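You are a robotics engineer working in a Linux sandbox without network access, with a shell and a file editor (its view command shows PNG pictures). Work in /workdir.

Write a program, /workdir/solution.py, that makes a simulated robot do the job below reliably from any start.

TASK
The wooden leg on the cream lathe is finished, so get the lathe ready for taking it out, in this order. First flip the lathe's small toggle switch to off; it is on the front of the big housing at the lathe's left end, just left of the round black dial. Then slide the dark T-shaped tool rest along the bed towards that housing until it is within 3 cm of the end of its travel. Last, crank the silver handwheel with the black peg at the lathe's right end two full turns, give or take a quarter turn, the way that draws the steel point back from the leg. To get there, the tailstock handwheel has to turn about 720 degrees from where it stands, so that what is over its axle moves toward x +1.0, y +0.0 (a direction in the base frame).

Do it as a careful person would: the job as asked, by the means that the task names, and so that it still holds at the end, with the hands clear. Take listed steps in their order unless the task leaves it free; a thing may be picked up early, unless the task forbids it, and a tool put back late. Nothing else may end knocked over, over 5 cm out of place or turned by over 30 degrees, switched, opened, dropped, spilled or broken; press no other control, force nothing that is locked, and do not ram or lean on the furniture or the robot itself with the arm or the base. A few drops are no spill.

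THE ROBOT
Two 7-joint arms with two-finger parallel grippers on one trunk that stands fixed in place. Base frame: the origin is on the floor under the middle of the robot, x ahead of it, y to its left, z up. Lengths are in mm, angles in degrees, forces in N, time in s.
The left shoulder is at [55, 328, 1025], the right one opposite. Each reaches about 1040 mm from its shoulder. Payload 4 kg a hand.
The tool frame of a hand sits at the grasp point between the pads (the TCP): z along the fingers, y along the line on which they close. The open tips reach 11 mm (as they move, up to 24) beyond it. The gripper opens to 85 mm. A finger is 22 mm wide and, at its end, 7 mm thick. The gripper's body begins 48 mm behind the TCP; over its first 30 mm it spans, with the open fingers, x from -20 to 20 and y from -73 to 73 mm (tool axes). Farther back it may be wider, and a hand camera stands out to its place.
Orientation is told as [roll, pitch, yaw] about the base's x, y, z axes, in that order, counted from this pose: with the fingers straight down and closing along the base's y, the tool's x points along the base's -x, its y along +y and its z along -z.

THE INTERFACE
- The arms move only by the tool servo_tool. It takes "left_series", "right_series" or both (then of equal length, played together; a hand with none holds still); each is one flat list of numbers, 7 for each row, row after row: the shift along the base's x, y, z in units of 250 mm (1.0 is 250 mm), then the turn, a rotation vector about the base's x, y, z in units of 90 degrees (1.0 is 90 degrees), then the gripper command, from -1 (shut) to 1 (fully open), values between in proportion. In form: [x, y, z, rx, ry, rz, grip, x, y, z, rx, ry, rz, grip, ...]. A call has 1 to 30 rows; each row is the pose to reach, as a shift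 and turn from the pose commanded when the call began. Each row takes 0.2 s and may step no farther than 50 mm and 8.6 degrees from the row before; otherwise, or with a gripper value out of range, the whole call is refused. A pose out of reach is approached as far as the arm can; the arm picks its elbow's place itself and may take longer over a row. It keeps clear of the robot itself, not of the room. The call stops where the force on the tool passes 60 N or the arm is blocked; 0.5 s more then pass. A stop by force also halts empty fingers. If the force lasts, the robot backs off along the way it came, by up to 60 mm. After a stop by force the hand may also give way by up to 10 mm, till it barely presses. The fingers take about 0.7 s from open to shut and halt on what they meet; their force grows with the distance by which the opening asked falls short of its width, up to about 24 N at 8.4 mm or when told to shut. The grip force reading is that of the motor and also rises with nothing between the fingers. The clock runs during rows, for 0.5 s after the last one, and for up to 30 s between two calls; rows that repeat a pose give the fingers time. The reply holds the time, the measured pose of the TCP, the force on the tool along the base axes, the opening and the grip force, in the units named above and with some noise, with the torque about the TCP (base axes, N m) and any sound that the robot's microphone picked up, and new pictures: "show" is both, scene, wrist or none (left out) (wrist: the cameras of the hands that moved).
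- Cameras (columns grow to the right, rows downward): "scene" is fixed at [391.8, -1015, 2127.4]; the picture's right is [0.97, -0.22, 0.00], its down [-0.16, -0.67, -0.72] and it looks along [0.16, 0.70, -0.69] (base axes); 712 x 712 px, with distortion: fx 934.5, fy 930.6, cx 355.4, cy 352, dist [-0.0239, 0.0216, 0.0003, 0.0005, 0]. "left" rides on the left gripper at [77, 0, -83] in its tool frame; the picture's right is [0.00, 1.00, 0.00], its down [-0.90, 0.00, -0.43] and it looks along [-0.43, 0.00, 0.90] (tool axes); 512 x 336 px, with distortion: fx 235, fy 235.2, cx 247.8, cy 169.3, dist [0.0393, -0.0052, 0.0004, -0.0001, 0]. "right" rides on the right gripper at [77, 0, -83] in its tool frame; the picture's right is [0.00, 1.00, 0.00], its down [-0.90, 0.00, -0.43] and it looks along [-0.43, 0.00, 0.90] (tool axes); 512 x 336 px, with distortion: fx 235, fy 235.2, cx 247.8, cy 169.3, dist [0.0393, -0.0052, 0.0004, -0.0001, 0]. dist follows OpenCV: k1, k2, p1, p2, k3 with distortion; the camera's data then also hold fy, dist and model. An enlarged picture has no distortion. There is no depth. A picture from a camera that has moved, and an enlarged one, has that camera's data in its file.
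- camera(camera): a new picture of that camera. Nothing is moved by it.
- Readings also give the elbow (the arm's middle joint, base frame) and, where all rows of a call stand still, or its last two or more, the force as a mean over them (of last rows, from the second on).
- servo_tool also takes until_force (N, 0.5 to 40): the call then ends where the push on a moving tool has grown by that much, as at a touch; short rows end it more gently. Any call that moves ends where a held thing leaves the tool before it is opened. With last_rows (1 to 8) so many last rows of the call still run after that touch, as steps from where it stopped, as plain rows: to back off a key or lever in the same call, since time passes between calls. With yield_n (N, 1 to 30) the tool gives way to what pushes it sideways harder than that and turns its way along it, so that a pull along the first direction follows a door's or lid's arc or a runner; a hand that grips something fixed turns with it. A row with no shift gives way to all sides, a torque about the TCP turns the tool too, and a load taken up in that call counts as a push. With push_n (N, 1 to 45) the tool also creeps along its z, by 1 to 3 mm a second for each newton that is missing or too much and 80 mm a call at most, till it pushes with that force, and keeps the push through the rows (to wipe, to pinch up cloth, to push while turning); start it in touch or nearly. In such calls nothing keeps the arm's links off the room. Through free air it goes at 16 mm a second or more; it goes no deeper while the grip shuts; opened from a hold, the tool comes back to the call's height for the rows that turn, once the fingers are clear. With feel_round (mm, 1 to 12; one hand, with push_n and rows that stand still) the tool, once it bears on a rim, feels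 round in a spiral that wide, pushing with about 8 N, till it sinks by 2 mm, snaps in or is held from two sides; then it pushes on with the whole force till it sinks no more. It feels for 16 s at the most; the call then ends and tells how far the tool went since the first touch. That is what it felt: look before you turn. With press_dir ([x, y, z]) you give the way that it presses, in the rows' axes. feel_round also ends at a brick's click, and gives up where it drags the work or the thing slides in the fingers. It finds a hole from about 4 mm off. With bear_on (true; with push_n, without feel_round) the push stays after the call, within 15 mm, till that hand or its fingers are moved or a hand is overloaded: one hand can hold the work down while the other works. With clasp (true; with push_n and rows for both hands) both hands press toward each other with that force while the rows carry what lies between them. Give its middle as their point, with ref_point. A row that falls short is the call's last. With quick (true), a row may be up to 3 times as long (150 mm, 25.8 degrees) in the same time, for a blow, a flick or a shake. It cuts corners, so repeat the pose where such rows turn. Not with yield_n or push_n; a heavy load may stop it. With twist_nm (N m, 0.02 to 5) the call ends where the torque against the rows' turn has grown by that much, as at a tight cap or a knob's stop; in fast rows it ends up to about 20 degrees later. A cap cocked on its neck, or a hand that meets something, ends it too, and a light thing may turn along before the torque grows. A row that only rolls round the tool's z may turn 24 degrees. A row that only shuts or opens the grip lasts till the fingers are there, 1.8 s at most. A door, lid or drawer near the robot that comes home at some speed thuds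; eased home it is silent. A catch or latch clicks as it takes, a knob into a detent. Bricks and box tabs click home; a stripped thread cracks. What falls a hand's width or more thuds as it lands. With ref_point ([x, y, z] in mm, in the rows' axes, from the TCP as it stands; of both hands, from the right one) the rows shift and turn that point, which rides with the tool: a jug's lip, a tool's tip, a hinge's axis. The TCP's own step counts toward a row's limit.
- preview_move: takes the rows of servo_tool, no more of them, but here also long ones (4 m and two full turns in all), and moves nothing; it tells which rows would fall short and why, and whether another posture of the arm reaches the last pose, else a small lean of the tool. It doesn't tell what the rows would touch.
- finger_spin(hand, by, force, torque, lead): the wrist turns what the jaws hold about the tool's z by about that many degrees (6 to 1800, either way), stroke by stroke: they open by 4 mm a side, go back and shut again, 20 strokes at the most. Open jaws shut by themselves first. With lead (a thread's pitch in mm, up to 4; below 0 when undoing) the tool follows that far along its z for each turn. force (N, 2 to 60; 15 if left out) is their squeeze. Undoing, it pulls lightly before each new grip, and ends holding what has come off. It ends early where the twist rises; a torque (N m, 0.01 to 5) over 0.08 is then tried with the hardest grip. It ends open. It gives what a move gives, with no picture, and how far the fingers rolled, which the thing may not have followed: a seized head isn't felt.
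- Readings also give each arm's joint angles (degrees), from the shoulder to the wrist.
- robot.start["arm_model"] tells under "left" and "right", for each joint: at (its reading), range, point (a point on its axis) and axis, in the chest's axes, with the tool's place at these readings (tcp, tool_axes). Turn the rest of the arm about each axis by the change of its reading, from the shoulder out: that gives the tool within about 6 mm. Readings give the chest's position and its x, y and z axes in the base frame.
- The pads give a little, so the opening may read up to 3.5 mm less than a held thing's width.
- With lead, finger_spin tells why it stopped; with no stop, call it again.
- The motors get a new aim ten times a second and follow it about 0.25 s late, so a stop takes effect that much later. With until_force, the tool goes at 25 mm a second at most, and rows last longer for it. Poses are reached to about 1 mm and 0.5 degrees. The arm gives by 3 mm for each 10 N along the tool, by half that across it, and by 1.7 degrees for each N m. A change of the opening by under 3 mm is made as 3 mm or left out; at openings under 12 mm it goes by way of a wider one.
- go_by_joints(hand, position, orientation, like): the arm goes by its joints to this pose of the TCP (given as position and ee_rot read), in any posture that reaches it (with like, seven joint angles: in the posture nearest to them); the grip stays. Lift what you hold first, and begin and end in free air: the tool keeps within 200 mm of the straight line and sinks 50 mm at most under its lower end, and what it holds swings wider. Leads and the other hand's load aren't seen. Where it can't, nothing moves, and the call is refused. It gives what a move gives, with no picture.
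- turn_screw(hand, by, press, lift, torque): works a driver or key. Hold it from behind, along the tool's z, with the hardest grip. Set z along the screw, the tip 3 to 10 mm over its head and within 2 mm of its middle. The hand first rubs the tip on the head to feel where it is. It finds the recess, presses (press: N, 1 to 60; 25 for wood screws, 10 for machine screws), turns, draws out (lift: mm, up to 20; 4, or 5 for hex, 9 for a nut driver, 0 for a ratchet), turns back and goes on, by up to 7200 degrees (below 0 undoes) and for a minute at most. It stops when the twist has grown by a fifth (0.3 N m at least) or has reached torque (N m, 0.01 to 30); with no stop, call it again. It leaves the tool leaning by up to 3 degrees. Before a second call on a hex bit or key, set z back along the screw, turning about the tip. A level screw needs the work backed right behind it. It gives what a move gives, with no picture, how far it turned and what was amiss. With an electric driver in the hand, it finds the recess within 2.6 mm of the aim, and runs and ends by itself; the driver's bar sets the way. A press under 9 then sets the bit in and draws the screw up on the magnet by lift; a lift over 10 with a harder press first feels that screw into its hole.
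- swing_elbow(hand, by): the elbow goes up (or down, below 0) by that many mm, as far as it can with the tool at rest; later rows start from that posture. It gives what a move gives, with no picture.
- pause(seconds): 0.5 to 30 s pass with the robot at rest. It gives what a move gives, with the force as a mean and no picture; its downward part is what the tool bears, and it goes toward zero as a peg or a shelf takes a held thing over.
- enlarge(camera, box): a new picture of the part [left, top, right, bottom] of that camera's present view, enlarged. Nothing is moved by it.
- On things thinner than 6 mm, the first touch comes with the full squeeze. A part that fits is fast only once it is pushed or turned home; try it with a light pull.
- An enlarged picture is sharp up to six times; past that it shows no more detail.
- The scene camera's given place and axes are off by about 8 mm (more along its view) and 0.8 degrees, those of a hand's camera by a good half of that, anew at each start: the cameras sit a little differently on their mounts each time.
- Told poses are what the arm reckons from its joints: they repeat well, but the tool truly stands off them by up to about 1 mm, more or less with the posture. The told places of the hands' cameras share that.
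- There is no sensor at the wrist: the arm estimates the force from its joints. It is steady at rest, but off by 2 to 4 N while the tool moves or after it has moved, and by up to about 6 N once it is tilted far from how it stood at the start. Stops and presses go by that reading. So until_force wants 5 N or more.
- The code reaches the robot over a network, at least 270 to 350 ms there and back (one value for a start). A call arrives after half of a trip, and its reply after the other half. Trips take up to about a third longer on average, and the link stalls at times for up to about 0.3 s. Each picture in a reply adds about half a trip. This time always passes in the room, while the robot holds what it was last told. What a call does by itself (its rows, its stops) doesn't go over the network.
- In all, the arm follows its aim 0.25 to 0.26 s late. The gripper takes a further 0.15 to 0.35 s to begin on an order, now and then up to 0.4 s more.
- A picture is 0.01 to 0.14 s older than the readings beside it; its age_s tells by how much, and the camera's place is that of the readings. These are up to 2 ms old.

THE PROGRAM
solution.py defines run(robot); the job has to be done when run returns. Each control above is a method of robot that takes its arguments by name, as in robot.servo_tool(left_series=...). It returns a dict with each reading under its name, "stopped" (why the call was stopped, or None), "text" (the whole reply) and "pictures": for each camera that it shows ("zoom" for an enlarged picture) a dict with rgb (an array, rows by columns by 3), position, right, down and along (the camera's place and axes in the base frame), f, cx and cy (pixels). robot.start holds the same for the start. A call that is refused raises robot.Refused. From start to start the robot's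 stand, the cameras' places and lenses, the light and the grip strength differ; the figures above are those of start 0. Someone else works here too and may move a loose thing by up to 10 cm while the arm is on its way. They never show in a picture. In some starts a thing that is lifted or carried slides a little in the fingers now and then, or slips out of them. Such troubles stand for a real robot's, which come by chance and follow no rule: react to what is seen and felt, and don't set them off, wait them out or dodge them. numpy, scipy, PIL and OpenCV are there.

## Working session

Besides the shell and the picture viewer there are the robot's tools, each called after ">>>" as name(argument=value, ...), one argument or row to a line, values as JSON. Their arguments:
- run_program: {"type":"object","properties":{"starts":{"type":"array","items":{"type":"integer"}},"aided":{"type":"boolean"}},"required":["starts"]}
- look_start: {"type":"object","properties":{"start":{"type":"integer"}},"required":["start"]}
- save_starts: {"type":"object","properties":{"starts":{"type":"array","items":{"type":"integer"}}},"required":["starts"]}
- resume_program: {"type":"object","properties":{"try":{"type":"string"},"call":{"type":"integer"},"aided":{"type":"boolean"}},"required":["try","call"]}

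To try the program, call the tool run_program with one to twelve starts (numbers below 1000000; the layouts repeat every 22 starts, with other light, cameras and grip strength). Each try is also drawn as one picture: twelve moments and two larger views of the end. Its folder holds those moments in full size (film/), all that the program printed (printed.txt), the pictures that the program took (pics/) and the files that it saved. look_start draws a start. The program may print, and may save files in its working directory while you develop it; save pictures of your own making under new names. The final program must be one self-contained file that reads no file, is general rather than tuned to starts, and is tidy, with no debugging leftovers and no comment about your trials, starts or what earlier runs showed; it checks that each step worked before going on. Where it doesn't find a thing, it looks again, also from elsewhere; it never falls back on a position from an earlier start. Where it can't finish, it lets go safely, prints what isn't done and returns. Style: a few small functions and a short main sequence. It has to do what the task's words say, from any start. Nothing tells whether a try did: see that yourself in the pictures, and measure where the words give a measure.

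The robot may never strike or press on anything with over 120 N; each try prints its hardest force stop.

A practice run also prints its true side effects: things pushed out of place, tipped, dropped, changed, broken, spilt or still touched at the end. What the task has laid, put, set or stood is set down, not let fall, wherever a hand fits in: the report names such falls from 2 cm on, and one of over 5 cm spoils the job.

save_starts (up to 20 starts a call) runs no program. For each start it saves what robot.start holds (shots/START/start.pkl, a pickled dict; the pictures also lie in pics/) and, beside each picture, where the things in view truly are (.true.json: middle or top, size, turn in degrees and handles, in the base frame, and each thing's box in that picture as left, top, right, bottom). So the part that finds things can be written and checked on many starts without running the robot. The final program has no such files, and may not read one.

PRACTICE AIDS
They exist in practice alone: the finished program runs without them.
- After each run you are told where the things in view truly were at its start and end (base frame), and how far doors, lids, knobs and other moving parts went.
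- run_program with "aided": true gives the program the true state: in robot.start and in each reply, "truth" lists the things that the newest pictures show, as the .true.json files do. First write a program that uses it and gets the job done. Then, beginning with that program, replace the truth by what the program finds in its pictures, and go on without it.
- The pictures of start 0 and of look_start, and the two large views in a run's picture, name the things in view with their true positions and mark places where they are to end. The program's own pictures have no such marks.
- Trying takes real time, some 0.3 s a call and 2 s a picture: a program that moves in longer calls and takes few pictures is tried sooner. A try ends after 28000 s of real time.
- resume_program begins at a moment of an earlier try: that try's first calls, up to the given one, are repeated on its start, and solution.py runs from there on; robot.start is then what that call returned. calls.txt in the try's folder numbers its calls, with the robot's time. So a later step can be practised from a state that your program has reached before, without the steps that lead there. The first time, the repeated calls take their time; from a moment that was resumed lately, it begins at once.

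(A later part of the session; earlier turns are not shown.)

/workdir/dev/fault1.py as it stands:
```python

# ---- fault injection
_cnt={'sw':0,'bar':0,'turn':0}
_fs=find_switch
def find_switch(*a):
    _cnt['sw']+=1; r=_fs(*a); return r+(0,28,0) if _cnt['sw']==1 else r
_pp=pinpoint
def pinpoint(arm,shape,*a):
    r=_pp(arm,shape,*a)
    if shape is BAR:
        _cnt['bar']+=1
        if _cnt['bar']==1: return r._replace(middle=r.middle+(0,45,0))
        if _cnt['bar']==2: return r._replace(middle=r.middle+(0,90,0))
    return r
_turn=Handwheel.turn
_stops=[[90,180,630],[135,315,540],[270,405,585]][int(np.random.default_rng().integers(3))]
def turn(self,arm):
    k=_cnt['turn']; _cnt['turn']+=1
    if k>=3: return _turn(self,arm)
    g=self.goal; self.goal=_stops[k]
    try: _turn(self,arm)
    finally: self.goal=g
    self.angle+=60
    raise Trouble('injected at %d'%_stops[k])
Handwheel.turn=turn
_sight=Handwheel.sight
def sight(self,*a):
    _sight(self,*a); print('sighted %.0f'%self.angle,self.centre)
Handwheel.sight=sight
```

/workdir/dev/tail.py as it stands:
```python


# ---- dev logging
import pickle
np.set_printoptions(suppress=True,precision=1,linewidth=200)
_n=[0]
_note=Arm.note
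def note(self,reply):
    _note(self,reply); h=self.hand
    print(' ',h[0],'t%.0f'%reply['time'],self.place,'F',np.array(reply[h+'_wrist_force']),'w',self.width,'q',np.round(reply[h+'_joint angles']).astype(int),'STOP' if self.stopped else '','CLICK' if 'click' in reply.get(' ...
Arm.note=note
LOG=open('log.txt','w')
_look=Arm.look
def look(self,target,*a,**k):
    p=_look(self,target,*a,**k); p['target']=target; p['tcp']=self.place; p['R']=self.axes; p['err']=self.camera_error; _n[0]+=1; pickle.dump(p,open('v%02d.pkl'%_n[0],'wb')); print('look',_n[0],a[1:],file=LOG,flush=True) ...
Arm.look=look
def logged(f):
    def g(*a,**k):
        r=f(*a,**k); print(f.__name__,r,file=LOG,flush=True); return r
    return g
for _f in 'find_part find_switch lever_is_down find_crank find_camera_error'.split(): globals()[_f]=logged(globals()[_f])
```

>>> run_program(
  starts=[15,16,17],
  aided=true,
)

```text
start 15: the program crashed; ended at 107 s after 53 calls; force stops 0; side effects: none; picture: runs/015_start15/film.png
truly, at the start (base frame, mm): lathe switch middle [643.0, 460.0, 1009.0], turned to 50.0 degrees (shut 0.0, open 50.0); tool rest middle [702.0, -100.0, 950.0], slid to 0.0 (shut 0.0, open 300.0); tailstock handwheel middle [750.0, -454.0, 1052.0], turned to -0.0 degrees (shut -1080.0, open 60.0); lathe speed dial middle [654.0, 390.0, 1000.0], turned to 0.0 degrees (shut 0.0, open 180.0); tailstock centre middle [750.0, -305.0, 1050.0], slid to -0.0 (shut -9.0, open 0.0)
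truly, at the end (base frame, mm): lathe switch middle [643.0, 460.0, 991.0], turned to -0.0 degrees (shut 0.0, open 50.0); tool rest middle [702.0, -100.0, 950.0], slid to 0.0 (shut 0.0, open 300.0); tailstock handwheel middle [750.0, -454.0, 1052.0], turned to -0.0 degrees (shut -1080.0, open 60.0); lathe speed dial middle [654.0, 390.0, 1000.0], turned to 0.0 degrees (shut 0.0, open 180.0); turned leg middle [750.0, 30.0, 1050.0], turned to 265054.3 degrees (shut 0.0, open 360.0); tailstock centre middle [750.0, -305.0, 1050.0], slid to -0.0 (shut -9.0, open 0.0)
truly, parts that move: lathe switch turns from 0 (shut) to 50 (open) degrees: 50 at the start, -0 to 50 on the way, -0 at the end; tool rest slides from 0 (shut) to 300 (open) mm: 0 at the start, 0 to 0 on the way, 0 at the end; tailstock handwheel turns from -1080 (shut) to 60 (open) degrees: -0 at the start, -0 to -0 on the way, -0 at the end; lathe speed dial turns from 0 (shut) to 180 (open) degrees: 0 at the start, 0 to 0 on the way, 0 at the end; tailstock centre slides from -9 (shut) to 0 (open) mm: -0 at the start, -0 to -0 on the way, -0 at the end; turned leg turns from 0 (shut) to 360 (open) degrees: 217204 at the start, 217204 to 265054 on the way, 265054 at the end
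Attempt failed: the switch is still on
Done: switch the lathe off
Traceback (most recent call last):
  File "solution.py", line 412, in run
    if not persist(step, arms[station.hand], station):
           ~~~~~~~^^^^^^^^^^^^^^^^^^^^^^^^^^^^^^^^^^^
  File "solution.py", line 397, in persist
    step(arm, swing)
    ~~~~^^^^^^^^^^^^
  File "solution.py", line 329, in slide_rest
    bar = pinpoint(arm, BAR, survey(arm, BAR, MIDDLE, swing), swing, yaw=-8).middle
          ~~~~~~~~^^^^^^^^^^^^^^^^^^^^^^^^^^^^^^^^^^^^^^^^^^^^^^^^^^^^^^^^^^
TypeError: pinpoint() got an unexpected keyword argument 'yaw'

start 16: the program crashed; ended at 99 s after 53 calls; force stops 0; side effects: none; picture: runs/015_start16/film.png
truly, at the start (base frame, mm): lathe switch middle [643.0, 560.0, 1009.0], turned to 50.0 degrees (shut 0.0, open 50.0); tool rest middle [702.0, 0.0, 950.0], slid to 0.0 (shut 0.0, open 300.0); tailstock handwheel middle [750.0, -354.0, 1052.0], turned to -0.0 degrees (shut -1080.0, open 60.0); tailstock centre middle [750.0, -205.0, 1050.0], slid to -0.0 (shut -9.0, open 0.0); abrasive block middle [570.0, -520.0, 815.0], turned 0.0 degrees; lathe speed dial middle [654.0, 490.0, 1000.0], turned to 0.0 degrees (shut 0.0, open 180.0)
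truly, at the end (base frame, mm): lathe switch middle [643.0, 560.0, 991.0], turned to -0.0 degrees (shut 0.0, open 50.0); tool rest middle [702.0, 0.0, 950.0], slid to 0.0 (shut 0.0, open 300.0); tailstock handwheel middle [750.0, -354.0, 1052.0], turned to -0.0 degrees (shut -1080.0, open 60.0); lathe speed dial middle [654.0, 490.0, 1000.0], turned to 0.0 degrees (shut 0.0, open 180.0); turned leg middle [750.0, 130.0, 1050.0], turned to 266314.3 degrees (shut 0.0, open 360.0); tailstock centre middle [750.0, -205.0, 1050.0], slid to -0.0 (shut -9.0, open 0.0)
truly, parts that move: lathe switch turns from 0 (shut) to 50 (open) degrees: 50 at the start, -0 to 50 on the way, -0 at the end; tool rest slides from 0 (shut) to 300 (open) mm: 0 at the start, 0 to 0 on the way, 0 at the end; tailstock handwheel turns from -1080 (shut) to 60 (open) degrees: -0 at the start, -0 to -0 on the way, -0 at the end; tailstock centre slides from -9 (shut) to 0 (open) mm: -0 at the start, -0 to -0 on the way, -0 at the end; lathe speed dial turns from 0 (shut) to 180 (open) degrees: 0 at the start, 0 to 0 on the way, 0 at the end; turned leg turns from 0 (shut) to 360 (open) degrees: 266314 at the start, 266314 to 266314 on the way, 266314 at the end
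Attempt failed: the switch is still on
Done: switch the lathe off
Traceback (most recent call last):
  File "solution.py", line 412, in run
    if not persist(step, arms[station.hand], station):
           ~~~~~~~^^^^^^^^^^^^^^^^^^^^^^^^^^^^^^^^^^^
  File "solution.py", line 397, in persist
    step(arm, swing)
    ~~~~^^^^^^^^^^^^
  File "solution.py", line 329, in slide_rest
    bar = pinpoint(arm, BAR, survey(arm, BAR, MIDDLE, swing), swing, yaw=-8).middle
          ~~~~~~~~^^^^^^^^^^^^^^^^^^^^^^^^^^^^^^^^^^^^^^^^^^^^^^^^^^^^^^^^^^
TypeError: pinpoint() got an unexpected keyword argument 'yaw'

start 17: the program crashed; ended at 101 s after 53 calls; force stops 0; side effects: none; picture: runs/015_start17/film.png
truly, at the start (base frame, mm): lathe switch middle [643.0, 510.0, 1009.0], turned to 50.0 degrees (shut 0.0, open 50.0); tool rest middle [702.0, -50.0, 950.0], slid to 0.0 (shut 0.0, open 300.0); tailstock handwheel middle [750.0, -404.0, 1052.0], turned to -0.0 degrees (shut -1080.0, open 60.0); lathe speed dial middle [654.0, 440.0, 1000.0], turned to 0.0 degrees (shut 0.0, open 180.0); tailstock centre middle [750.0, -255.0, 1050.0], slid to -0.0 (shut -9.0, open 0.0); abrasive block middle [570.0, -570.0, 815.0], turned 0.0 degrees
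truly, at the end (base frame, mm): lathe switch middle [643.0, 510.0, 991.0], turned to -0.0 degrees (shut 0.0, open 50.0); tool rest middle [702.0, -50.0, 950.0], slid to 0.0 (shut 0.0, open 300.0); tailstock handwheel middle [750.0, -404.0, 1052.0], turned to -0.0 degrees (shut -1080.0, open 60.0); lathe speed dial middle [654.0, 440.0, 1000.0], turned to 0.0 degrees (shut 0.0, open 180.0); turned leg middle [750.0, 80.0, 1050.0], turned to 257794.3 degrees (shut 0.0, open 360.0); tailstock centre middle [750.0, -255.0, 1050.0], slid to -0.0 (shut -9.0, open 0.0)
truly, parts that move: lathe switch turns from 0 (shut) to 50 (open) degrees: 50 at the start, -0 to 50 on the way, -0 at the end; tool rest slides from 0 (shut) to 300 (open) mm: 0 at the start, 0 to 0 on the way, 0 at the end; tailstock handwheel turns from -1080 (shut) to 60 (open) degrees: -0 at the start, -0 to -0 on the way, -0 at the end; lathe speed dial turns from 0 (shut) to 180 (open) degrees: 0 at the start, 0 to 0 on the way, 0 at the end; tailstock centre slides from -9 (shut) to 0 (open) mm: -0 at the start, -0 to -0 on the way, -0 at the end; turned leg turns from 0 (shut) to 360 (open) degrees: 210574 at the start, 210574 to 257794 on the way, 257794 at the end
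Attempt failed: the switch is still on
Done: switch the lathe off
Traceback (most recent call last):
  File "solution.py", line 412, in run
    if not persist(step, arms[station.hand], station):
           ~~~~~~~^^^^^^^^^^^^^^^^^^^^^^^^^^^^^^^^^^^
  File "solution.py", line 397, in persist
    step(arm, swing)
    ~~~~^^^^^^^^^^^^
  File "solution.py", line 329, in slide_rest
    bar = pinpoint(arm, BAR, survey(arm, BAR, MIDDLE, swing), swing, yaw=-8).middle
          ~~~~~~~~^^^^^^^^^^^^^^^^^^^^^^^^^^^^^^^^^^^^^^^^^^^^^^^^^^^^^^^^^^
TypeError: pinpoint() got an unexpected keyword argument 'yaw'
```

```bash
cd /workdir/dev; sed -i 's/def pinpoint(arm,shape,\*a):/def pinpoint(arm,shape,*a,**k):/; s/r=_pp(arm,shape,\*a)/r=_pp(arm,shape,*a,**k)/' fault1.py; cat core.py tail.py fault1.py > ../solution.py
```

```text
(no output)
```

>>> run_program(
  starts=[15,16,17],
  aided=true,
)

```text
start 15: the program ran to its end; ended at 224 s after 125 calls; force stops 0; side effects: none; picture: runs/016_start15/film.png
truly, at the start (base frame, mm): lathe switch middle [643.0, 460.0, 1009.0], turned to 50.0 degrees (shut 0.0, open 50.0); tool rest middle [702.0, -100.0, 950.0], slid to 0.0 (shut 0.0, open 300.0); tailstock handwheel middle [750.0, -454.0, 1052.0], turned to -0.0 degrees (shut -1080.0, open 60.0); lathe speed dial middle [654.0, 390.0, 1000.0], turned to 0.0 degrees (shut 0.0, open 180.0); tailstock centre middle [750.0, -305.0, 1050.0], slid to -0.0 (shut -9.0, open 0.0)
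truly, at the end (base frame, mm): lathe switch middle [643.0, 460.0, 991.0], turned to -0.0 degrees (shut 0.0, open 50.0); tool rest middle [702.0, 200.0, 950.0], slid to 300.0 (shut 0.0, open 300.0); tailstock handwheel middle [750.0, -454.0, 1052.0], turned to -0.0 degrees (shut -1080.0, open 60.0); lathe speed dial middle [654.0, 390.0, 1000.0], turned to 0.0 degrees (shut 0.0, open 180.0); turned leg middle [750.0, 30.0, 1050.0], turned to 274714.3 degrees (shut 0.0, open 360.0); tailstock centre middle [750.0, -305.0, 1050.0], slid to -0.0 (shut -9.0, open 0.0)
truly, parts that move: lathe switch turns from 0 (shut) to 50 (open) degrees: 50 at the start, -0 to 50 on the way, -0 at the end; tool rest slides from 0 (shut) to 300 (open) mm: 0 at the start, 0 to 300 on the way, 300 at the end; tailstock handwheel turns from -1080 (shut) to 60 (open) degrees: -0 at the start, -0 to -0 on the way, -0 at the end; lathe speed dial turns from 0 (shut) to 180 (open) degrees: 0 at the start, 0 to 0 on the way, 0 at the end; tailstock centre slides from -9 (shut) to 0 (open) mm: -0 at the start, -0 to -0 on the way, -0 at the end; turned leg turns from 0 (shut) to 360 (open) degrees: 226894 at the start, 226894 to 274714 on the way, 274714 at the end
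Attempt failed: the switch is still on
Done: switch the lathe off
Attempt failed: the right hand can't get to [663. -56. 982.]
Attempt failed: the tool rest is not between the fingers
Attempt failed: the tool rest is not to be seen
Attempt failed: the tool rest is not to be seen
Not done: slide the tool rest to the housing; crank the handwheel two turns back

start 16: the program ran to its end; ended at 425 s after 231 calls; force stops 0; side effects: none; picture: runs/016_start16/film.png
truly, at the start (base frame, mm): lathe switch middle [643.0, 560.0, 1009.0], turned to 50.0 degrees (shut 0.0, open 50.0); tool rest middle [702.0, 0.0, 950.0], slid to 0.0 (shut 0.0, open 300.0); tailstock handwheel middle [750.0, -354.0, 1052.0], turned to -0.0 degrees (shut -1080.0, open 60.0); tailstock centre middle [750.0, -205.0, 1050.0], slid to -0.0 (shut -9.0, open 0.0); abrasive block middle [570.0, -520.0, 815.0], turned 0.0 degrees; lathe speed dial middle [654.0, 490.0, 1000.0], turned to 0.0 degrees (shut 0.0, open 180.0)
truly, at the end (base frame, mm): lathe switch middle [643.0, 560.0, 991.0], turned to -0.0 degrees (shut 0.0, open 50.0); tool rest middle [702.0, 300.0, 950.0], slid to 300.0 (shut 0.0, open 300.0); tailstock handwheel middle [750.0, -354.0, 1052.0], turned to -709.2 degrees (shut -1080.0, open 60.0); lathe speed dial middle [654.0, 490.0, 1000.0], turned to 0.0 degrees (shut 0.0, open 180.0); abrasive block middle [570.0, -520.0, 815.0], turned 0.0 degrees; wax stick middle [570.0, -630.0, 813.0], turned 0.0 degrees
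truly, parts that move: lathe switch turns from 0 (shut) to 50 (open) degrees: 50 at the start, -0 to 50 on the way, -0 at the end; tool rest slides from 0 (shut) to 300 (open) mm: 0 at the start, 0 to 300 on the way, 300 at the end; tailstock handwheel turns from -1080 (shut) to 60 (open) degrees: -0 at the start, -709.2 to -0 on the way, -709.2 at the end; tailstock centre slides from -9 (shut) to 0 (open) mm: -0 at the start, -5.9 to -0 on the way, -5.9 at the end; lathe speed dial turns from 0 (shut) to 180 (open) degrees: 0 at the start, 0 to 0 on the way, 0 at the end; turned leg turns from 0 (shut) to 360 (open) degrees: 267694 at the start, 267694 to 267694 on the way, 267694 at the end
Attempt failed: the switch is still on
Done: switch the lathe off
Attempt failed: the right hand can't get to [663.  45. 980.]
Attempt failed: the tool rest is not between the fingers
Done: slide the tool rest to the housing
sighted -3 [ 749.4 -386.8 1049.5]
Attempt failed: injected at 135
sighted 134 [ 752.7 -383.9 1048.4]
Attempt failed: injected at 315
sighted 296 [ 752.6 -386.6 1049.1]
Attempt failed: injected at 540
sighted 541 [ 750.8 -385.6 1048.7]
sighted 709 [ 751.  -386.3 1048.9]
Done: crank the handwheel two turns back

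start 17: the program ran to its end; ended at 420 s after 230 calls; force stops 0; side effects: none; picture: runs/016_start17/film.png
truly, at the start (base frame, mm): lathe switch middle [643.0, 510.0, 1009.0], turned to 50.0 degrees (shut 0.0, open 50.0); tool rest middle [702.0, -50.0, 950.0], slid to 0.0 (shut 0.0, open 300.0); tailstock handwheel middle [750.0, -404.0, 1052.0], turned to -0.0 degrees (shut -1080.0, open 60.0); lathe speed dial middle [654.0, 440.0, 1000.0], turned to 0.0 degrees (shut 0.0, open 180.0); tailstock centre middle [750.0, -255.0, 1050.0], slid to -0.0 (shut -9.0, open 0.0); abrasive block middle [570.0, -570.0, 815.0], turned 0.0 degrees
truly, at the end (base frame, mm): lathe switch middle [643.0, 510.0, 991.0], turned to -0.0 degrees (shut 0.0, open 50.0); tool rest middle [702.0, 250.0, 950.0], slid to 300.0 (shut 0.0, open 300.0); tailstock handwheel middle [750.0, -404.0, 1052.0], turned to -719.0 degrees (shut -1080.0, open 60.0); lathe speed dial middle [654.0, 440.0, 1000.0], turned to 0.0 degrees (shut 0.0, open 180.0); abrasive block middle [570.0, -570.0, 815.0], turned 0.0 degrees; wax stick middle [570.0, -680.0, 813.0], turned 0.0 degrees; tailstock centre middle [750.0, -261.0, 1050.0], slid to -6.0 (shut -9.0, open 0.0)
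truly, parts that move: lathe switch turns from 0 (shut) to 50 (open) degrees: 50 at the start, -0 to 50 on the way, -0 at the end; tool rest slides from 0 (shut) to 300 (open) mm: 0 at the start, 0 to 300 on the way, 300 at the end; tailstock handwheel turns from -1080 (shut) to 60 (open) degrees: -0 at the start, -719 to -0 on the way, -719 at the end; lathe speed dial turns from 0 (shut) to 180 (open) degrees: 0 at the start, 0 to 0 on the way, 0 at the end; tailstock centre slides from -9 (shut) to 0 (open) mm: -0 at the start, -6 to -0 on the way, -6 at the end; turned leg turns from 0 (shut) to 360 (open) degrees: 264574 at the start, 264574 to 264574 on the way, 264574 at the end
Attempt failed: the switch is still on
Done: switch the lathe off
Attempt failed: the right hand can't get to [663.  -4. 981.]
Attempt failed: the tool rest is not between the fingers
Done: slide the tool rest to the housing
sighted 0 [ 749.1 -436.9 1051.8]
Attempt failed: injected at 270
sighted 267 [ 748.5 -435.8 1051. ]
Attempt failed: injected at 405
sighted 402 [ 748.1 -437.3 1053.3]
Attempt failed: injected at 585
sighted 569 [ 749.3 -436.2 1051.8]
sighted 718 [ 750.2 -436.  1052.7]
Done: crank the handwheel two turns back
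```

```bash
cd /workdir; cat dev/core.py; ls runs; ls runs/016_start15
```

```text
"""Gets the lathe ready for unloading: switch off, tool rest to the housing, handwheel two turns back.

Millimetres, degrees and newtons in the base frame. The lathe's bed runs along y and its front faces
the robot. Every part is found afresh with the hand cameras.
"""
from collections import namedtuple
from contextlib import contextmanager, suppress
from itertools import product

import cv2
import numpy as np
from scipy.spatial.transform import Rotation

X, Y, Z = np.eye(3)
FINGERS_DOWN = np.diag([-1.0, 1.0, -1.0])
OPEN, HALF_OPEN, SHUT = 85, 42, 0  # openings of the gripper
SHUT_TIP = 23  # how far the shut fingertips reach beyond the TCP

BESIDE_DIAL = (8, 70, 0)  # where to look for the switch, from the dial
OVER_LEVER = (-14, 0, 36)  # where the fingertips start their press, from the middle of the switch
ON_POST = (6, 0, -52)  # where the tool rest is held, from the middle of its bar
ON_PEG = (-4, -7, 0)  # where the peg is held, from its middle: well clear of the wheel's face
WHEEL_TURN, WHEEL_SLACK = 720, 30  # counted so that the top of the handwheel moves toward +x

Shape = namedtuple("Shape", "name length thickness")  # ranges along the bed and across it
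DIAL = Shape("round black dial", (22, 50), (22, 56))
BAR = Shape("tool rest", (100, 260), (6, 24))
PEG = Shape("black peg", (35, 85), (9, 26))
Part = namedtuple("Part", "middle length thickness")

Station = namedtuple("Station", "hand stops yaw posture")  # which hand searches where along the bed
LEFT_END = Station("left", (480, 400, 600), -20, (-70, 20, -10, 120, 90, -70, -45))
MIDDLE = Station("right", (0, 200, -90), 0, (70, 12, 0, 115, -90, -70, 55))
RIGHT_END = Station("right", (-480, -400, -600), 20, (-70, 20, -10, 120, 90, -70, -45))
GAZE = np.array([700.0, 0.0, 1040.0])  # how far ahead and how high the search looks
SWINGS = (0, 4, -4, -7)  # each new attempt at a step views things from another angle


class Trouble(Exception):
    """An attempt at a step did not work out."""


# ---------------------------------------------------------------- geometry

def heading(pitch, yaw):
    """The unit vector that points ahead, lowered by pitch and turned left by yaw."""
    return Rotation.from_euler("yz", [pitch, yaw], degrees=True).apply(X)


def hand_axes(pitch, yaw, camera_side=Z):
    """Tool axes, as columns, for fingers along a heading with the camera on the given side."""
    along = heading(pitch, yaw)
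    closing = np.cross(along, camera_side)
    closing /= np.linalg.norm(closing)
    return np.column_stack([np.cross(closing, along), closing, along])


def spokes(angles):
    """Unit vectors in the handwheel's plane, counted from straight up toward +x."""
    angles = np.radians(angles)[:, None]
    return np.sin(angles) * X + np.cos(angles) * Z


def upright_patch(middle, half_width, half_height):
    """A millimetre grid of points on an upright plane along the bed, as the robot faces it."""
    down, right = np.mgrid[-half_height:half_height, -half_width:half_width]
    return middle - right[..., None] * Y - down[..., None] * Z


# ---------------------------------------------------------------- seeing

def project(picture, points):
    """Pixel columns and rows of points."""
    rays = points - picture["position"]
    depth = np.maximum(rays @ picture["along"], 1.0)
    u, v = rays @ picture["right"] / depth, rays @ picture["down"] / depth
    k1, k2 = picture.get("dist", (0.0, 0.0))[:2]
    r2 = np.minimum(u * u + v * v, 3.0)
    scale = picture["f"] * (1 + k1 * r2 + k2 * r2 * r2)
    return np.float32(picture["cx"] + scale * u), np.float32(picture["cy"] + scale * v)


def sample(picture, points):
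    """The picture's colours at a grid of points; black where it doesn't show them."""
    return cv2.remap(np.float32(picture["rgb"]), *project(picture, points), cv2.INTER_LINEAR)


def dark_bands(picture, points, shape):
    """Dark, colourless regions that lie along the bed, each as two opposite corners and a contrast."""
    colours = cv2.GaussianBlur(sample(picture, points), (0, 0), 0.8)
    red, blue = colours[..., 0], colours[..., 2]
    shade = red + 1.5 * np.maximum(red - blue, 0)
    stroke = np.ones((3, shape.length[0] * 6 // 10 | 1))
    for level in np.median(picture["rgb"][..., 0]) * np.geomspace(0.15, 1.5, 18):
        mask = cv2.morphologyEx(np.uint8(shade < level), cv2.MORPH_CLOSE, np.ones((3, 3)))
        mask = cv2.morphologyEx(mask, cv2.MORPH_OPEN, stroke)
        for left, top, width, height, area in cv2.connectedComponentsWithStats(mask, connectivity=4)[2][1:]:
            if min(left, top) < 5 or area < 0.6 * width * height or width > 2 * shape.length[1]:
                continue
            inner = shade[top:top + height, left:left + width]
            outer = shade[top - 5:top + height + 5, left - 5:left + width + 5]
            inside, around = np.median(inner), (outer.sum() - inner.sum()) / (outer.size - inner.size)
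            yield points[[top, top + height - 1], [left, left + width - 1]], (around - inside) / (around + inside)


def triangulate(pictures, seen):
    """Slides the points seen in each of two pictures along their lines of sight until their middles meet."""
    eyes = np.array([picture["position"] for picture in pictures])
    rays = np.array(seen) - eyes[:, None]
    first, second = rays.mean(axis=1)
    scales = np.linalg.lstsq(np.column_stack([first, -second]), eyes[1] - eyes[0], rcond=None)[0]
    return eyes[:, None] + rays * scales[:, None, None]


def find_part(pictures, shape, near, reach):
    """The dark part of this shape that both pictures show within reach (x, y, z) of a point."""
    points = upright_patch(near, reach[1] + shape.length[1], 200)
    parts, weights = [], []
    for bands in product(*(dark_bands(picture, points, shape) for picture in pictures)):
        seen, contrasts = zip(*bands)
        corners = triangulate(pictures, seen)
        part = Part(corners.mean(axis=(0, 1)), *(corners[:, 0] - corners[:, 1]).mean(axis=0)[1:])
        if (np.abs(corners[0] - corners[1])[:, 1].max() < 6 and np.all(np.abs(part.middle - near) < reach)
                and shape.length[0] < part.length < shape.length[1]
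                and shape.thickness[0] < part.thickness < shape.thickness[1]):
            parts.append(part)
            weights.append(min(contrasts) ** 2)
    middles = np.reshape([part.middle for part in parts], (-1, 3))
    agree = np.linalg.norm(middles[:, None] - middles, axis=2) < 8
    votes = agree @ np.array(weights)
    if votes.max(initial=0) < 0.5:
        raise Trouble(f"the {shape.name} is not to be seen")
    winners = [parts[index] for index in np.flatnonzero(agree[votes.argmax()])]
    return Part(*(np.median(values, axis=0) for values in zip(*winners)))


def fit_outline(picture, outlines, across, guess, spans, step):
    """The parameters within spans of a guess whose outline lies best on edges; coarse search, then fine."""
    def edge_strength(batch):
        points = outlines(batch[:, None])
        change = sample(picture, points + across) - sample(picture, points - across)
        return np.sqrt(np.linalg.norm(change, axis=2)).mean(axis=1)

    for _ in range(2):
        trials = guess + np.array(list(product(*(np.arange(-span, span + 1e-6, step) for span in spans))))
        guess = trials[np.concatenate([edge_strength(batch) for batch in np.array_split(trials, 20)]).argmax()]
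        spans, step = np.minimum(spans, step), step / 4
    return guess


def find_camera_error(picture, place, axes):
    """How far from their true place a hand camera sees its own open finger pads, in tool axes."""
    edges = [((11, 43.5, -25), (11, 43.5, 6), Y), ((11, 49.5, -25), (11, 49.5, 6), Y),
             ((11, 44, -26.5), (11, 49, -26.5), Z), ((11, 44, 7.5), (11, 48, 7.5), Z),
             ((-6, 42.5, 11), (6, 42.5, 11), 2 * Z), ((-11, 42.5, -22), (-11, 42.5, 4), 2 * X)]
    pad = np.concatenate([np.linspace(start, end, 8) for start, end, _ in edges])
    pads = np.vstack([pad, pad * (1, -1, 1)])
    across = np.repeat([step for _, _, step in edges * 2], 8, axis=0)
    return fit_outline(picture, lambda shifts: place + (pads + shifts) @ axes.T, across @ axes.T,
                       np.zeros(3), (14, 14, 22), 1.25)


def find_switch(pictures, near):
    """The middle of the switch, from the outlines of its plate and of the ON and OFF labels on it."""
    side = np.linspace(-0.9, 0.9, 10)[:, None]
    square = np.vstack([side * Y + Z, side * Y - Z, side * Z + Y, side * Z - Y])
    label = square * (0, 15, 5.6)
    outline = np.vstack([square * (0, 17.5, 30.5), label + 23 * Z, label - 23 * Z])
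    across = 0.8 * np.repeat([Z, Z, Y, Y] * 3, len(side), axis=0)
    first, second = (fit_outline(picture, lambda middles: middles + outline, across, near, (21, 30, 24), 1.5)
                     for picture in pictures)
    if np.linalg.norm(first - second) > 10:
        raise Trouble("the switch is not to be seen")
    return (first + second) / 2


def lever_is_down(picture, switch):
    """Whether the lever's tip shows against the plain housing at OFF (below) rather than at ON (above)."""
    up, down = (sample(picture, upright_patch(switch - 30 * X + rise * Z, 6, 5)).std(axis=(0, 1)).mean()
                for rise in (13, -13))
    return down > up


def find_crank(picture, peg):
    """The vector from the handwheel's axle to its peg, from the outline of the disc that bears the peg."""
    root = peg.middle + Y * peg.length / 2
    rim = spokes(np.arange(0, 360, 5))
    fit = fit_outline(picture, lambda fits: root - fits[..., :3] + fits[..., 3:] * rim, 1.5 * rim,
                      np.array([0, 0, 0, 48]), (46, 0, 46, 14), 2.0)
    crank, radius = fit[:3], fit[3]
    if not 0.5 * radius < np.linalg.norm(crank) < radius:
        raise Trouble("the handwheel is not to be seen")
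    return crank


# ---------------------------------------------------------------- moving

class Arm:
    """One arm with its camera and its latest readings."""

    def __init__(self, robot, hand):
        self.robot, self.hand, self.opening = robot, hand, OPEN
        self.camera = self.camera_error = None
        self.note(robot.start)

    def note(self, reply):
        """Takes over the readings of a reply."""
        self.place = np.array(reply[f"{self.hand}_position"], float)
        self.axes = Rotation.from_euler("xyz", reply[f"{self.hand}_ee_rot"], degrees=True).as_matrix() @ FINGERS_DOWN
        self.width = reply[f"{self.hand}_width"]
        self.force = np.linalg.norm(reply[f"{self.hand}_wrist_force"])
        self.stopped = bool(reply.get("stopped"))

    def follow(self, shifts, turns=None, **options):
        """Goes through shifts and turns that are counted from the present pose."""
        turns = np.zeros_like(shifts) if turns is None else turns
        rows = np.column_stack([shifts / 250, turns / 90, np.full(len(shifts), 2 * self.opening / OPEN - 1)])
        self.note(self.robot.servo_tool(**{f"{self.hand}_series": rows.ravel().tolist()}, **options))

    def shift(self, by, turn=(0, 0, 0), step=35, **options):
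        """Shifts and turns the hand evenly, in rows no longer than step."""
        count = int(max(np.linalg.norm(by) / step, np.linalg.norm(turn) / 8)) + 1
        shares = np.linspace(0, 1, count + 1)[1:, None]
        self.follow(shares * by, shares * turn, **options)

    def move(self, place, axes, **options):
        """Goes straight to a pose that has to be free."""
        self.shift(place - self.place, Rotation.from_matrix(axes @ self.axes.T).as_rotvec(degrees=True), **options)
        if self.stopped or np.linalg.norm(place - self.place) > 6:
            raise Trouble(f"the {self.hand} hand can't get to {place.round()}")

    def travel(self, place, axes, posture):
        """Goes by its joints to a pose well clear of the lathe."""
        angles = Rotation.from_matrix(axes @ FINGERS_DOWN).as_euler("xyz", degrees=True)
        self.note(self.robot.go_by_joints(hand=self.hand, position=place.tolist(),
                                          orientation=angles.tolist(), like=list(posture)))

    def set_opening(self, opening):
        """Works the fingers with the arm at rest."""
        if opening != self.opening:
            self.opening = opening
            self.follow(np.zeros((4, 3)))

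    def snapshot(self):
        return self.robot.camera(camera=self.hand)["pictures"][self.hand]

    def calibrate(self):
        """Learns where the camera sits on the hand and how far that is off; the fingers have to be open."""
        picture = self.snapshot()
        self.camera = (picture["position"] - self.place) @ self.axes
        self.camera_error = find_camera_error(picture, self.place, self.axes)

    def look(self, target, axes, elevation, azimuth, distance, zoom=1):
        """A picture of a point from the given side."""
        self.move(target - distance * heading(elevation, azimuth) - axes @ self.camera, axes)
        picture = self.snapshot()
        if zoom > 1:
            size = np.array(picture["rgb"].shape[1::-1])
            corner = np.clip(project(picture, target) - size / zoom / 2, 0, size - size / zoom)
            box = np.concatenate([corner, corner + size / zoom]).astype(int).tolist()
            picture = self.robot.enlarge(camera=self.hand, box=box)["pictures"]["zoom"]
        return dict(picture, position=picture["position"] - self.axes @ self.camera_error)

    @contextmanager
    def at_work(self, place, axes, opening):
        """Feels its way in along the fingers; whatever happens then, lets go and backs out."""
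        back = -90 * axes[:, 2]
        self.move(place + back, axes)
        self.set_opening(opening)
        try:
            self.move(place, axes, step=5, until_force=12)
            yield
        finally:
            self.set_opening(opening)
            self.shift(back, step=15)
            self.set_opening(OPEN)

    def check_hold(self, shape):
        if not 8 < self.width < 32:
            raise Trouble(f"the {shape.name} is not between the fingers")


# ---------------------------------------------------------------- the job

def survey(arm, shape, station, swing):
    """The rough place of a part, searched for from a distance at one stop after another."""
    for stop in station.stops:
        near = GAZE + stop * Y
        pictures = [arm.look(near, hand_axes(12, station.yaw), elevation + swing, station.yaw, distance)
                    for elevation, distance in ((37, 335), (18, 275))]
        with suppress(Trouble):
            return find_part(pictures, shape, near, (130, 260, 130)).middle
    raise Trouble(f"the {shape.name} is nowhere to be seen")


def pinpoint(arm, shape, near, swing, yaw, azimuth=0):
    """A part as it is seen from close by, from two heights."""
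    pictures = [arm.look(near, hand_axes(15, yaw), elevation + swing, azimuth, 205, zoom=1.5)
                for elevation in (35, 16)]
    return find_part(pictures, shape, near, (40, 120, 40))


def switch_off(arm, swing):
    """Presses the lever left of the dial down with the shut fingertips."""
    axes = hand_axes(12, -20)
    near = survey(arm, DIAL, LEFT_END, swing) + BESIDE_DIAL
    oblique, frontal = (35, -45 + swing, 225), (35 + swing, -5, 185)
    switch = find_switch([arm.look(near, axes, *view, zoom=2) for view in (oblique, frontal)], near)
    with arm.at_work(switch + OVER_LEVER - SHUT_TIP * axes[:, 2], axes, SHUT):
        arm.shift(-40 * Z, step=4, until_force=8)
        arm.shift(8 * Z)
    if not lever_is_down(arm.look(switch, axes, *oblique, zoom=2), switch):
        raise Trouble("the switch is still on")


def push_to_stop(arm):
    """Pushes the held tool rest toward the housing until a fresh push takes it no farther."""
    for _ in range(8):
        before = arm.place[1]
        arm.shift(140 * Y, step=5, until_force=22)
        arm.check_hold(BAR)
        if arm.stopped and arm.place[1] - before < 10:
            return
    raise Trouble("the tool rest meets no stop")


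def slide_rest(arm, swing):
    """Takes the tool rest by the post under its bar and slides it to the end of its travel."""
    bar = pinpoint(arm, BAR, survey(arm, BAR, MIDDLE, swing), swing, yaw=-8).middle
    with arm.at_work(bar + ON_POST, hand_axes(15, 5), OPEN):
        arm.set_opening(SHUT)
        arm.check_hold(BAR)
        push_to_stop(arm)
        at_stop = np.array([bar[0], arm.place[1], bar[2]])
    if abs(pinpoint(arm, BAR, at_stop, swing, yaw=5).middle[1] - at_stop[1]) > 15:
        raise Trouble("the tool rest has not stayed at its stop")


class Handwheel:
    """The tailstock's handwheel; keeps count of its turn from one attempt to the next."""

    def __init__(self):
        self.angle = self.goal = self.centre = self.oval = None

    def sight(self, arm, near, swing):
        """Measures the peg's circle and sets the counted angle right by the one that is seen."""
        peg = pinpoint(arm, PEG, near, swing, yaw=18, azimuth=-6)  # edge-on to the wheel's mirroring face
        crank = find_crank(arm.look(peg.middle, hand_axes(10, 40), 22, 64 + swing, 230, zoom=1.5), peg)
        seen = np.degrees(np.arctan2(crank[0], crank[2]))
        if self.goal is None:
            self.angle, self.goal = seen, seen + WHEEL_TURN
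        self.angle += (seen - self.angle + 180) % 360 - 180
        self.centre = peg.middle - crank
        self.oval = np.linalg.norm(crank) + peg.thickness / 2 * X

    def hand_path(self, *angles):
        """Where the hand has to be: the peg's circle, widened since the peg rolls between the pads."""
        return self.centre + self.oval * spokes(angles)

    def turn(self, arm):
        """Squeezes the peg over the top and under the bottom; up and down it is led loosely, so as not to bind."""
        arm.set_opening(SHUT)
        arm.check_hold(PEG)
        loose = arm.width + 6
        while self.angle < self.goal:
            quarter = (self.angle + 45) // 90
            end = min(90 * quarter + 45, self.goal)
            arm.set_opening(loose if quarter % 2 else SHUT)
            arm.check_hold(PEG)
            path = self.hand_path(*np.linspace(self.angle, end, 11))
            arm.follow(path[1:] - path[0])
            self.angle = end
            arm.check_hold(PEG)
            if arm.stopped or arm.force > 25:
                raise Trouble("the handwheel resists")

    def crank(self, arm, swing):
        """Cranks the wheel by its peg for what is left of the two turns."""
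        self.sight(arm, survey(arm, PEG, RIGHT_END, swing), swing)
        if self.angle < self.goal - WHEEL_SLACK:
            hold = self.hand_path(self.angle)[0] + ON_PEG
            with arm.at_work(hold, hand_axes(0, 15, camera_side=-Y), HALF_OPEN):
                self.turn(arm)
            self.sight(arm, self.hand_path(self.angle)[0], swing)
        if abs(self.goal - self.angle) > WHEEL_SLACK:
            raise Trouble(f"the handwheel is {self.goal - self.angle:.0f} degrees short")


def persist(step, arm, station):
    """Tries a step from one angle after another, drawing back after each; tells whether it worked."""
    clear = GAZE + station.stops[0] * Y - 290 * heading(32, station.yaw), hand_axes(12, station.yaw)
    for swing in SWINGS:
        try:
            arm.travel(*clear, station.posture)
            arm.calibrate()
            try:
                step(arm, swing)
                return True
            finally:
                arm.move(*clear)
        except (Trouble, arm.robot.Refused) as trouble:
            print("Attempt failed:", trouble)
    return False


def run(robot):
    arms = {hand: Arm(robot, hand) for hand in ("left", "right")}
    steps = [("switch the lathe off", switch_off, LEFT_END),
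             ("slide the tool rest to the housing", slide_rest, MIDDLE),
             ("crank the handwheel two turns back", Handwheel().crank, RIGHT_END)]
    for index, (name, step, station) in enumerate(steps):
        if not persist(step, arms[station.hand], station):
            print("Not done:", "; ".join(undone for undone, _, _ in steps[index:]))
            return
        print("Done:", name)
002_start1
004_start0
005_start0
006_start0
007_start1
008_start2
008_start3
008_start4
009_start5
009_start6
009_start7
010_start0
011_start0
012_start1
012_start10
012_start2
012_start3
012_start8
012_start9
013_start11
013_start4
013_start5
013_start6
014_start12
014_start13
014_start14
015_start15
015_start16
015_start17
016_start15
016_start16
016_start17
calls.txt
film
film.png
log.txt
pics
printed.txt
solution.py
v01.pkl
v02.pkl
v03.pkl
v04.pkl
v05.pkl
v06.pkl
v07.pkl
v08.pkl
v09.pkl
v10.pkl
v11.pkl
v12.pkl
v13.pkl
v14.pkl
v15.pkl
v16.pkl
v17.pkl
v18.pkl
v19.pkl
v20.pkl
v21.pkl
v22.pkl
v23.pkl
v24.pkl
v25.pkl
v26.pkl
v27.pkl
v28.pkl
v29.pkl
v30.pkl
```

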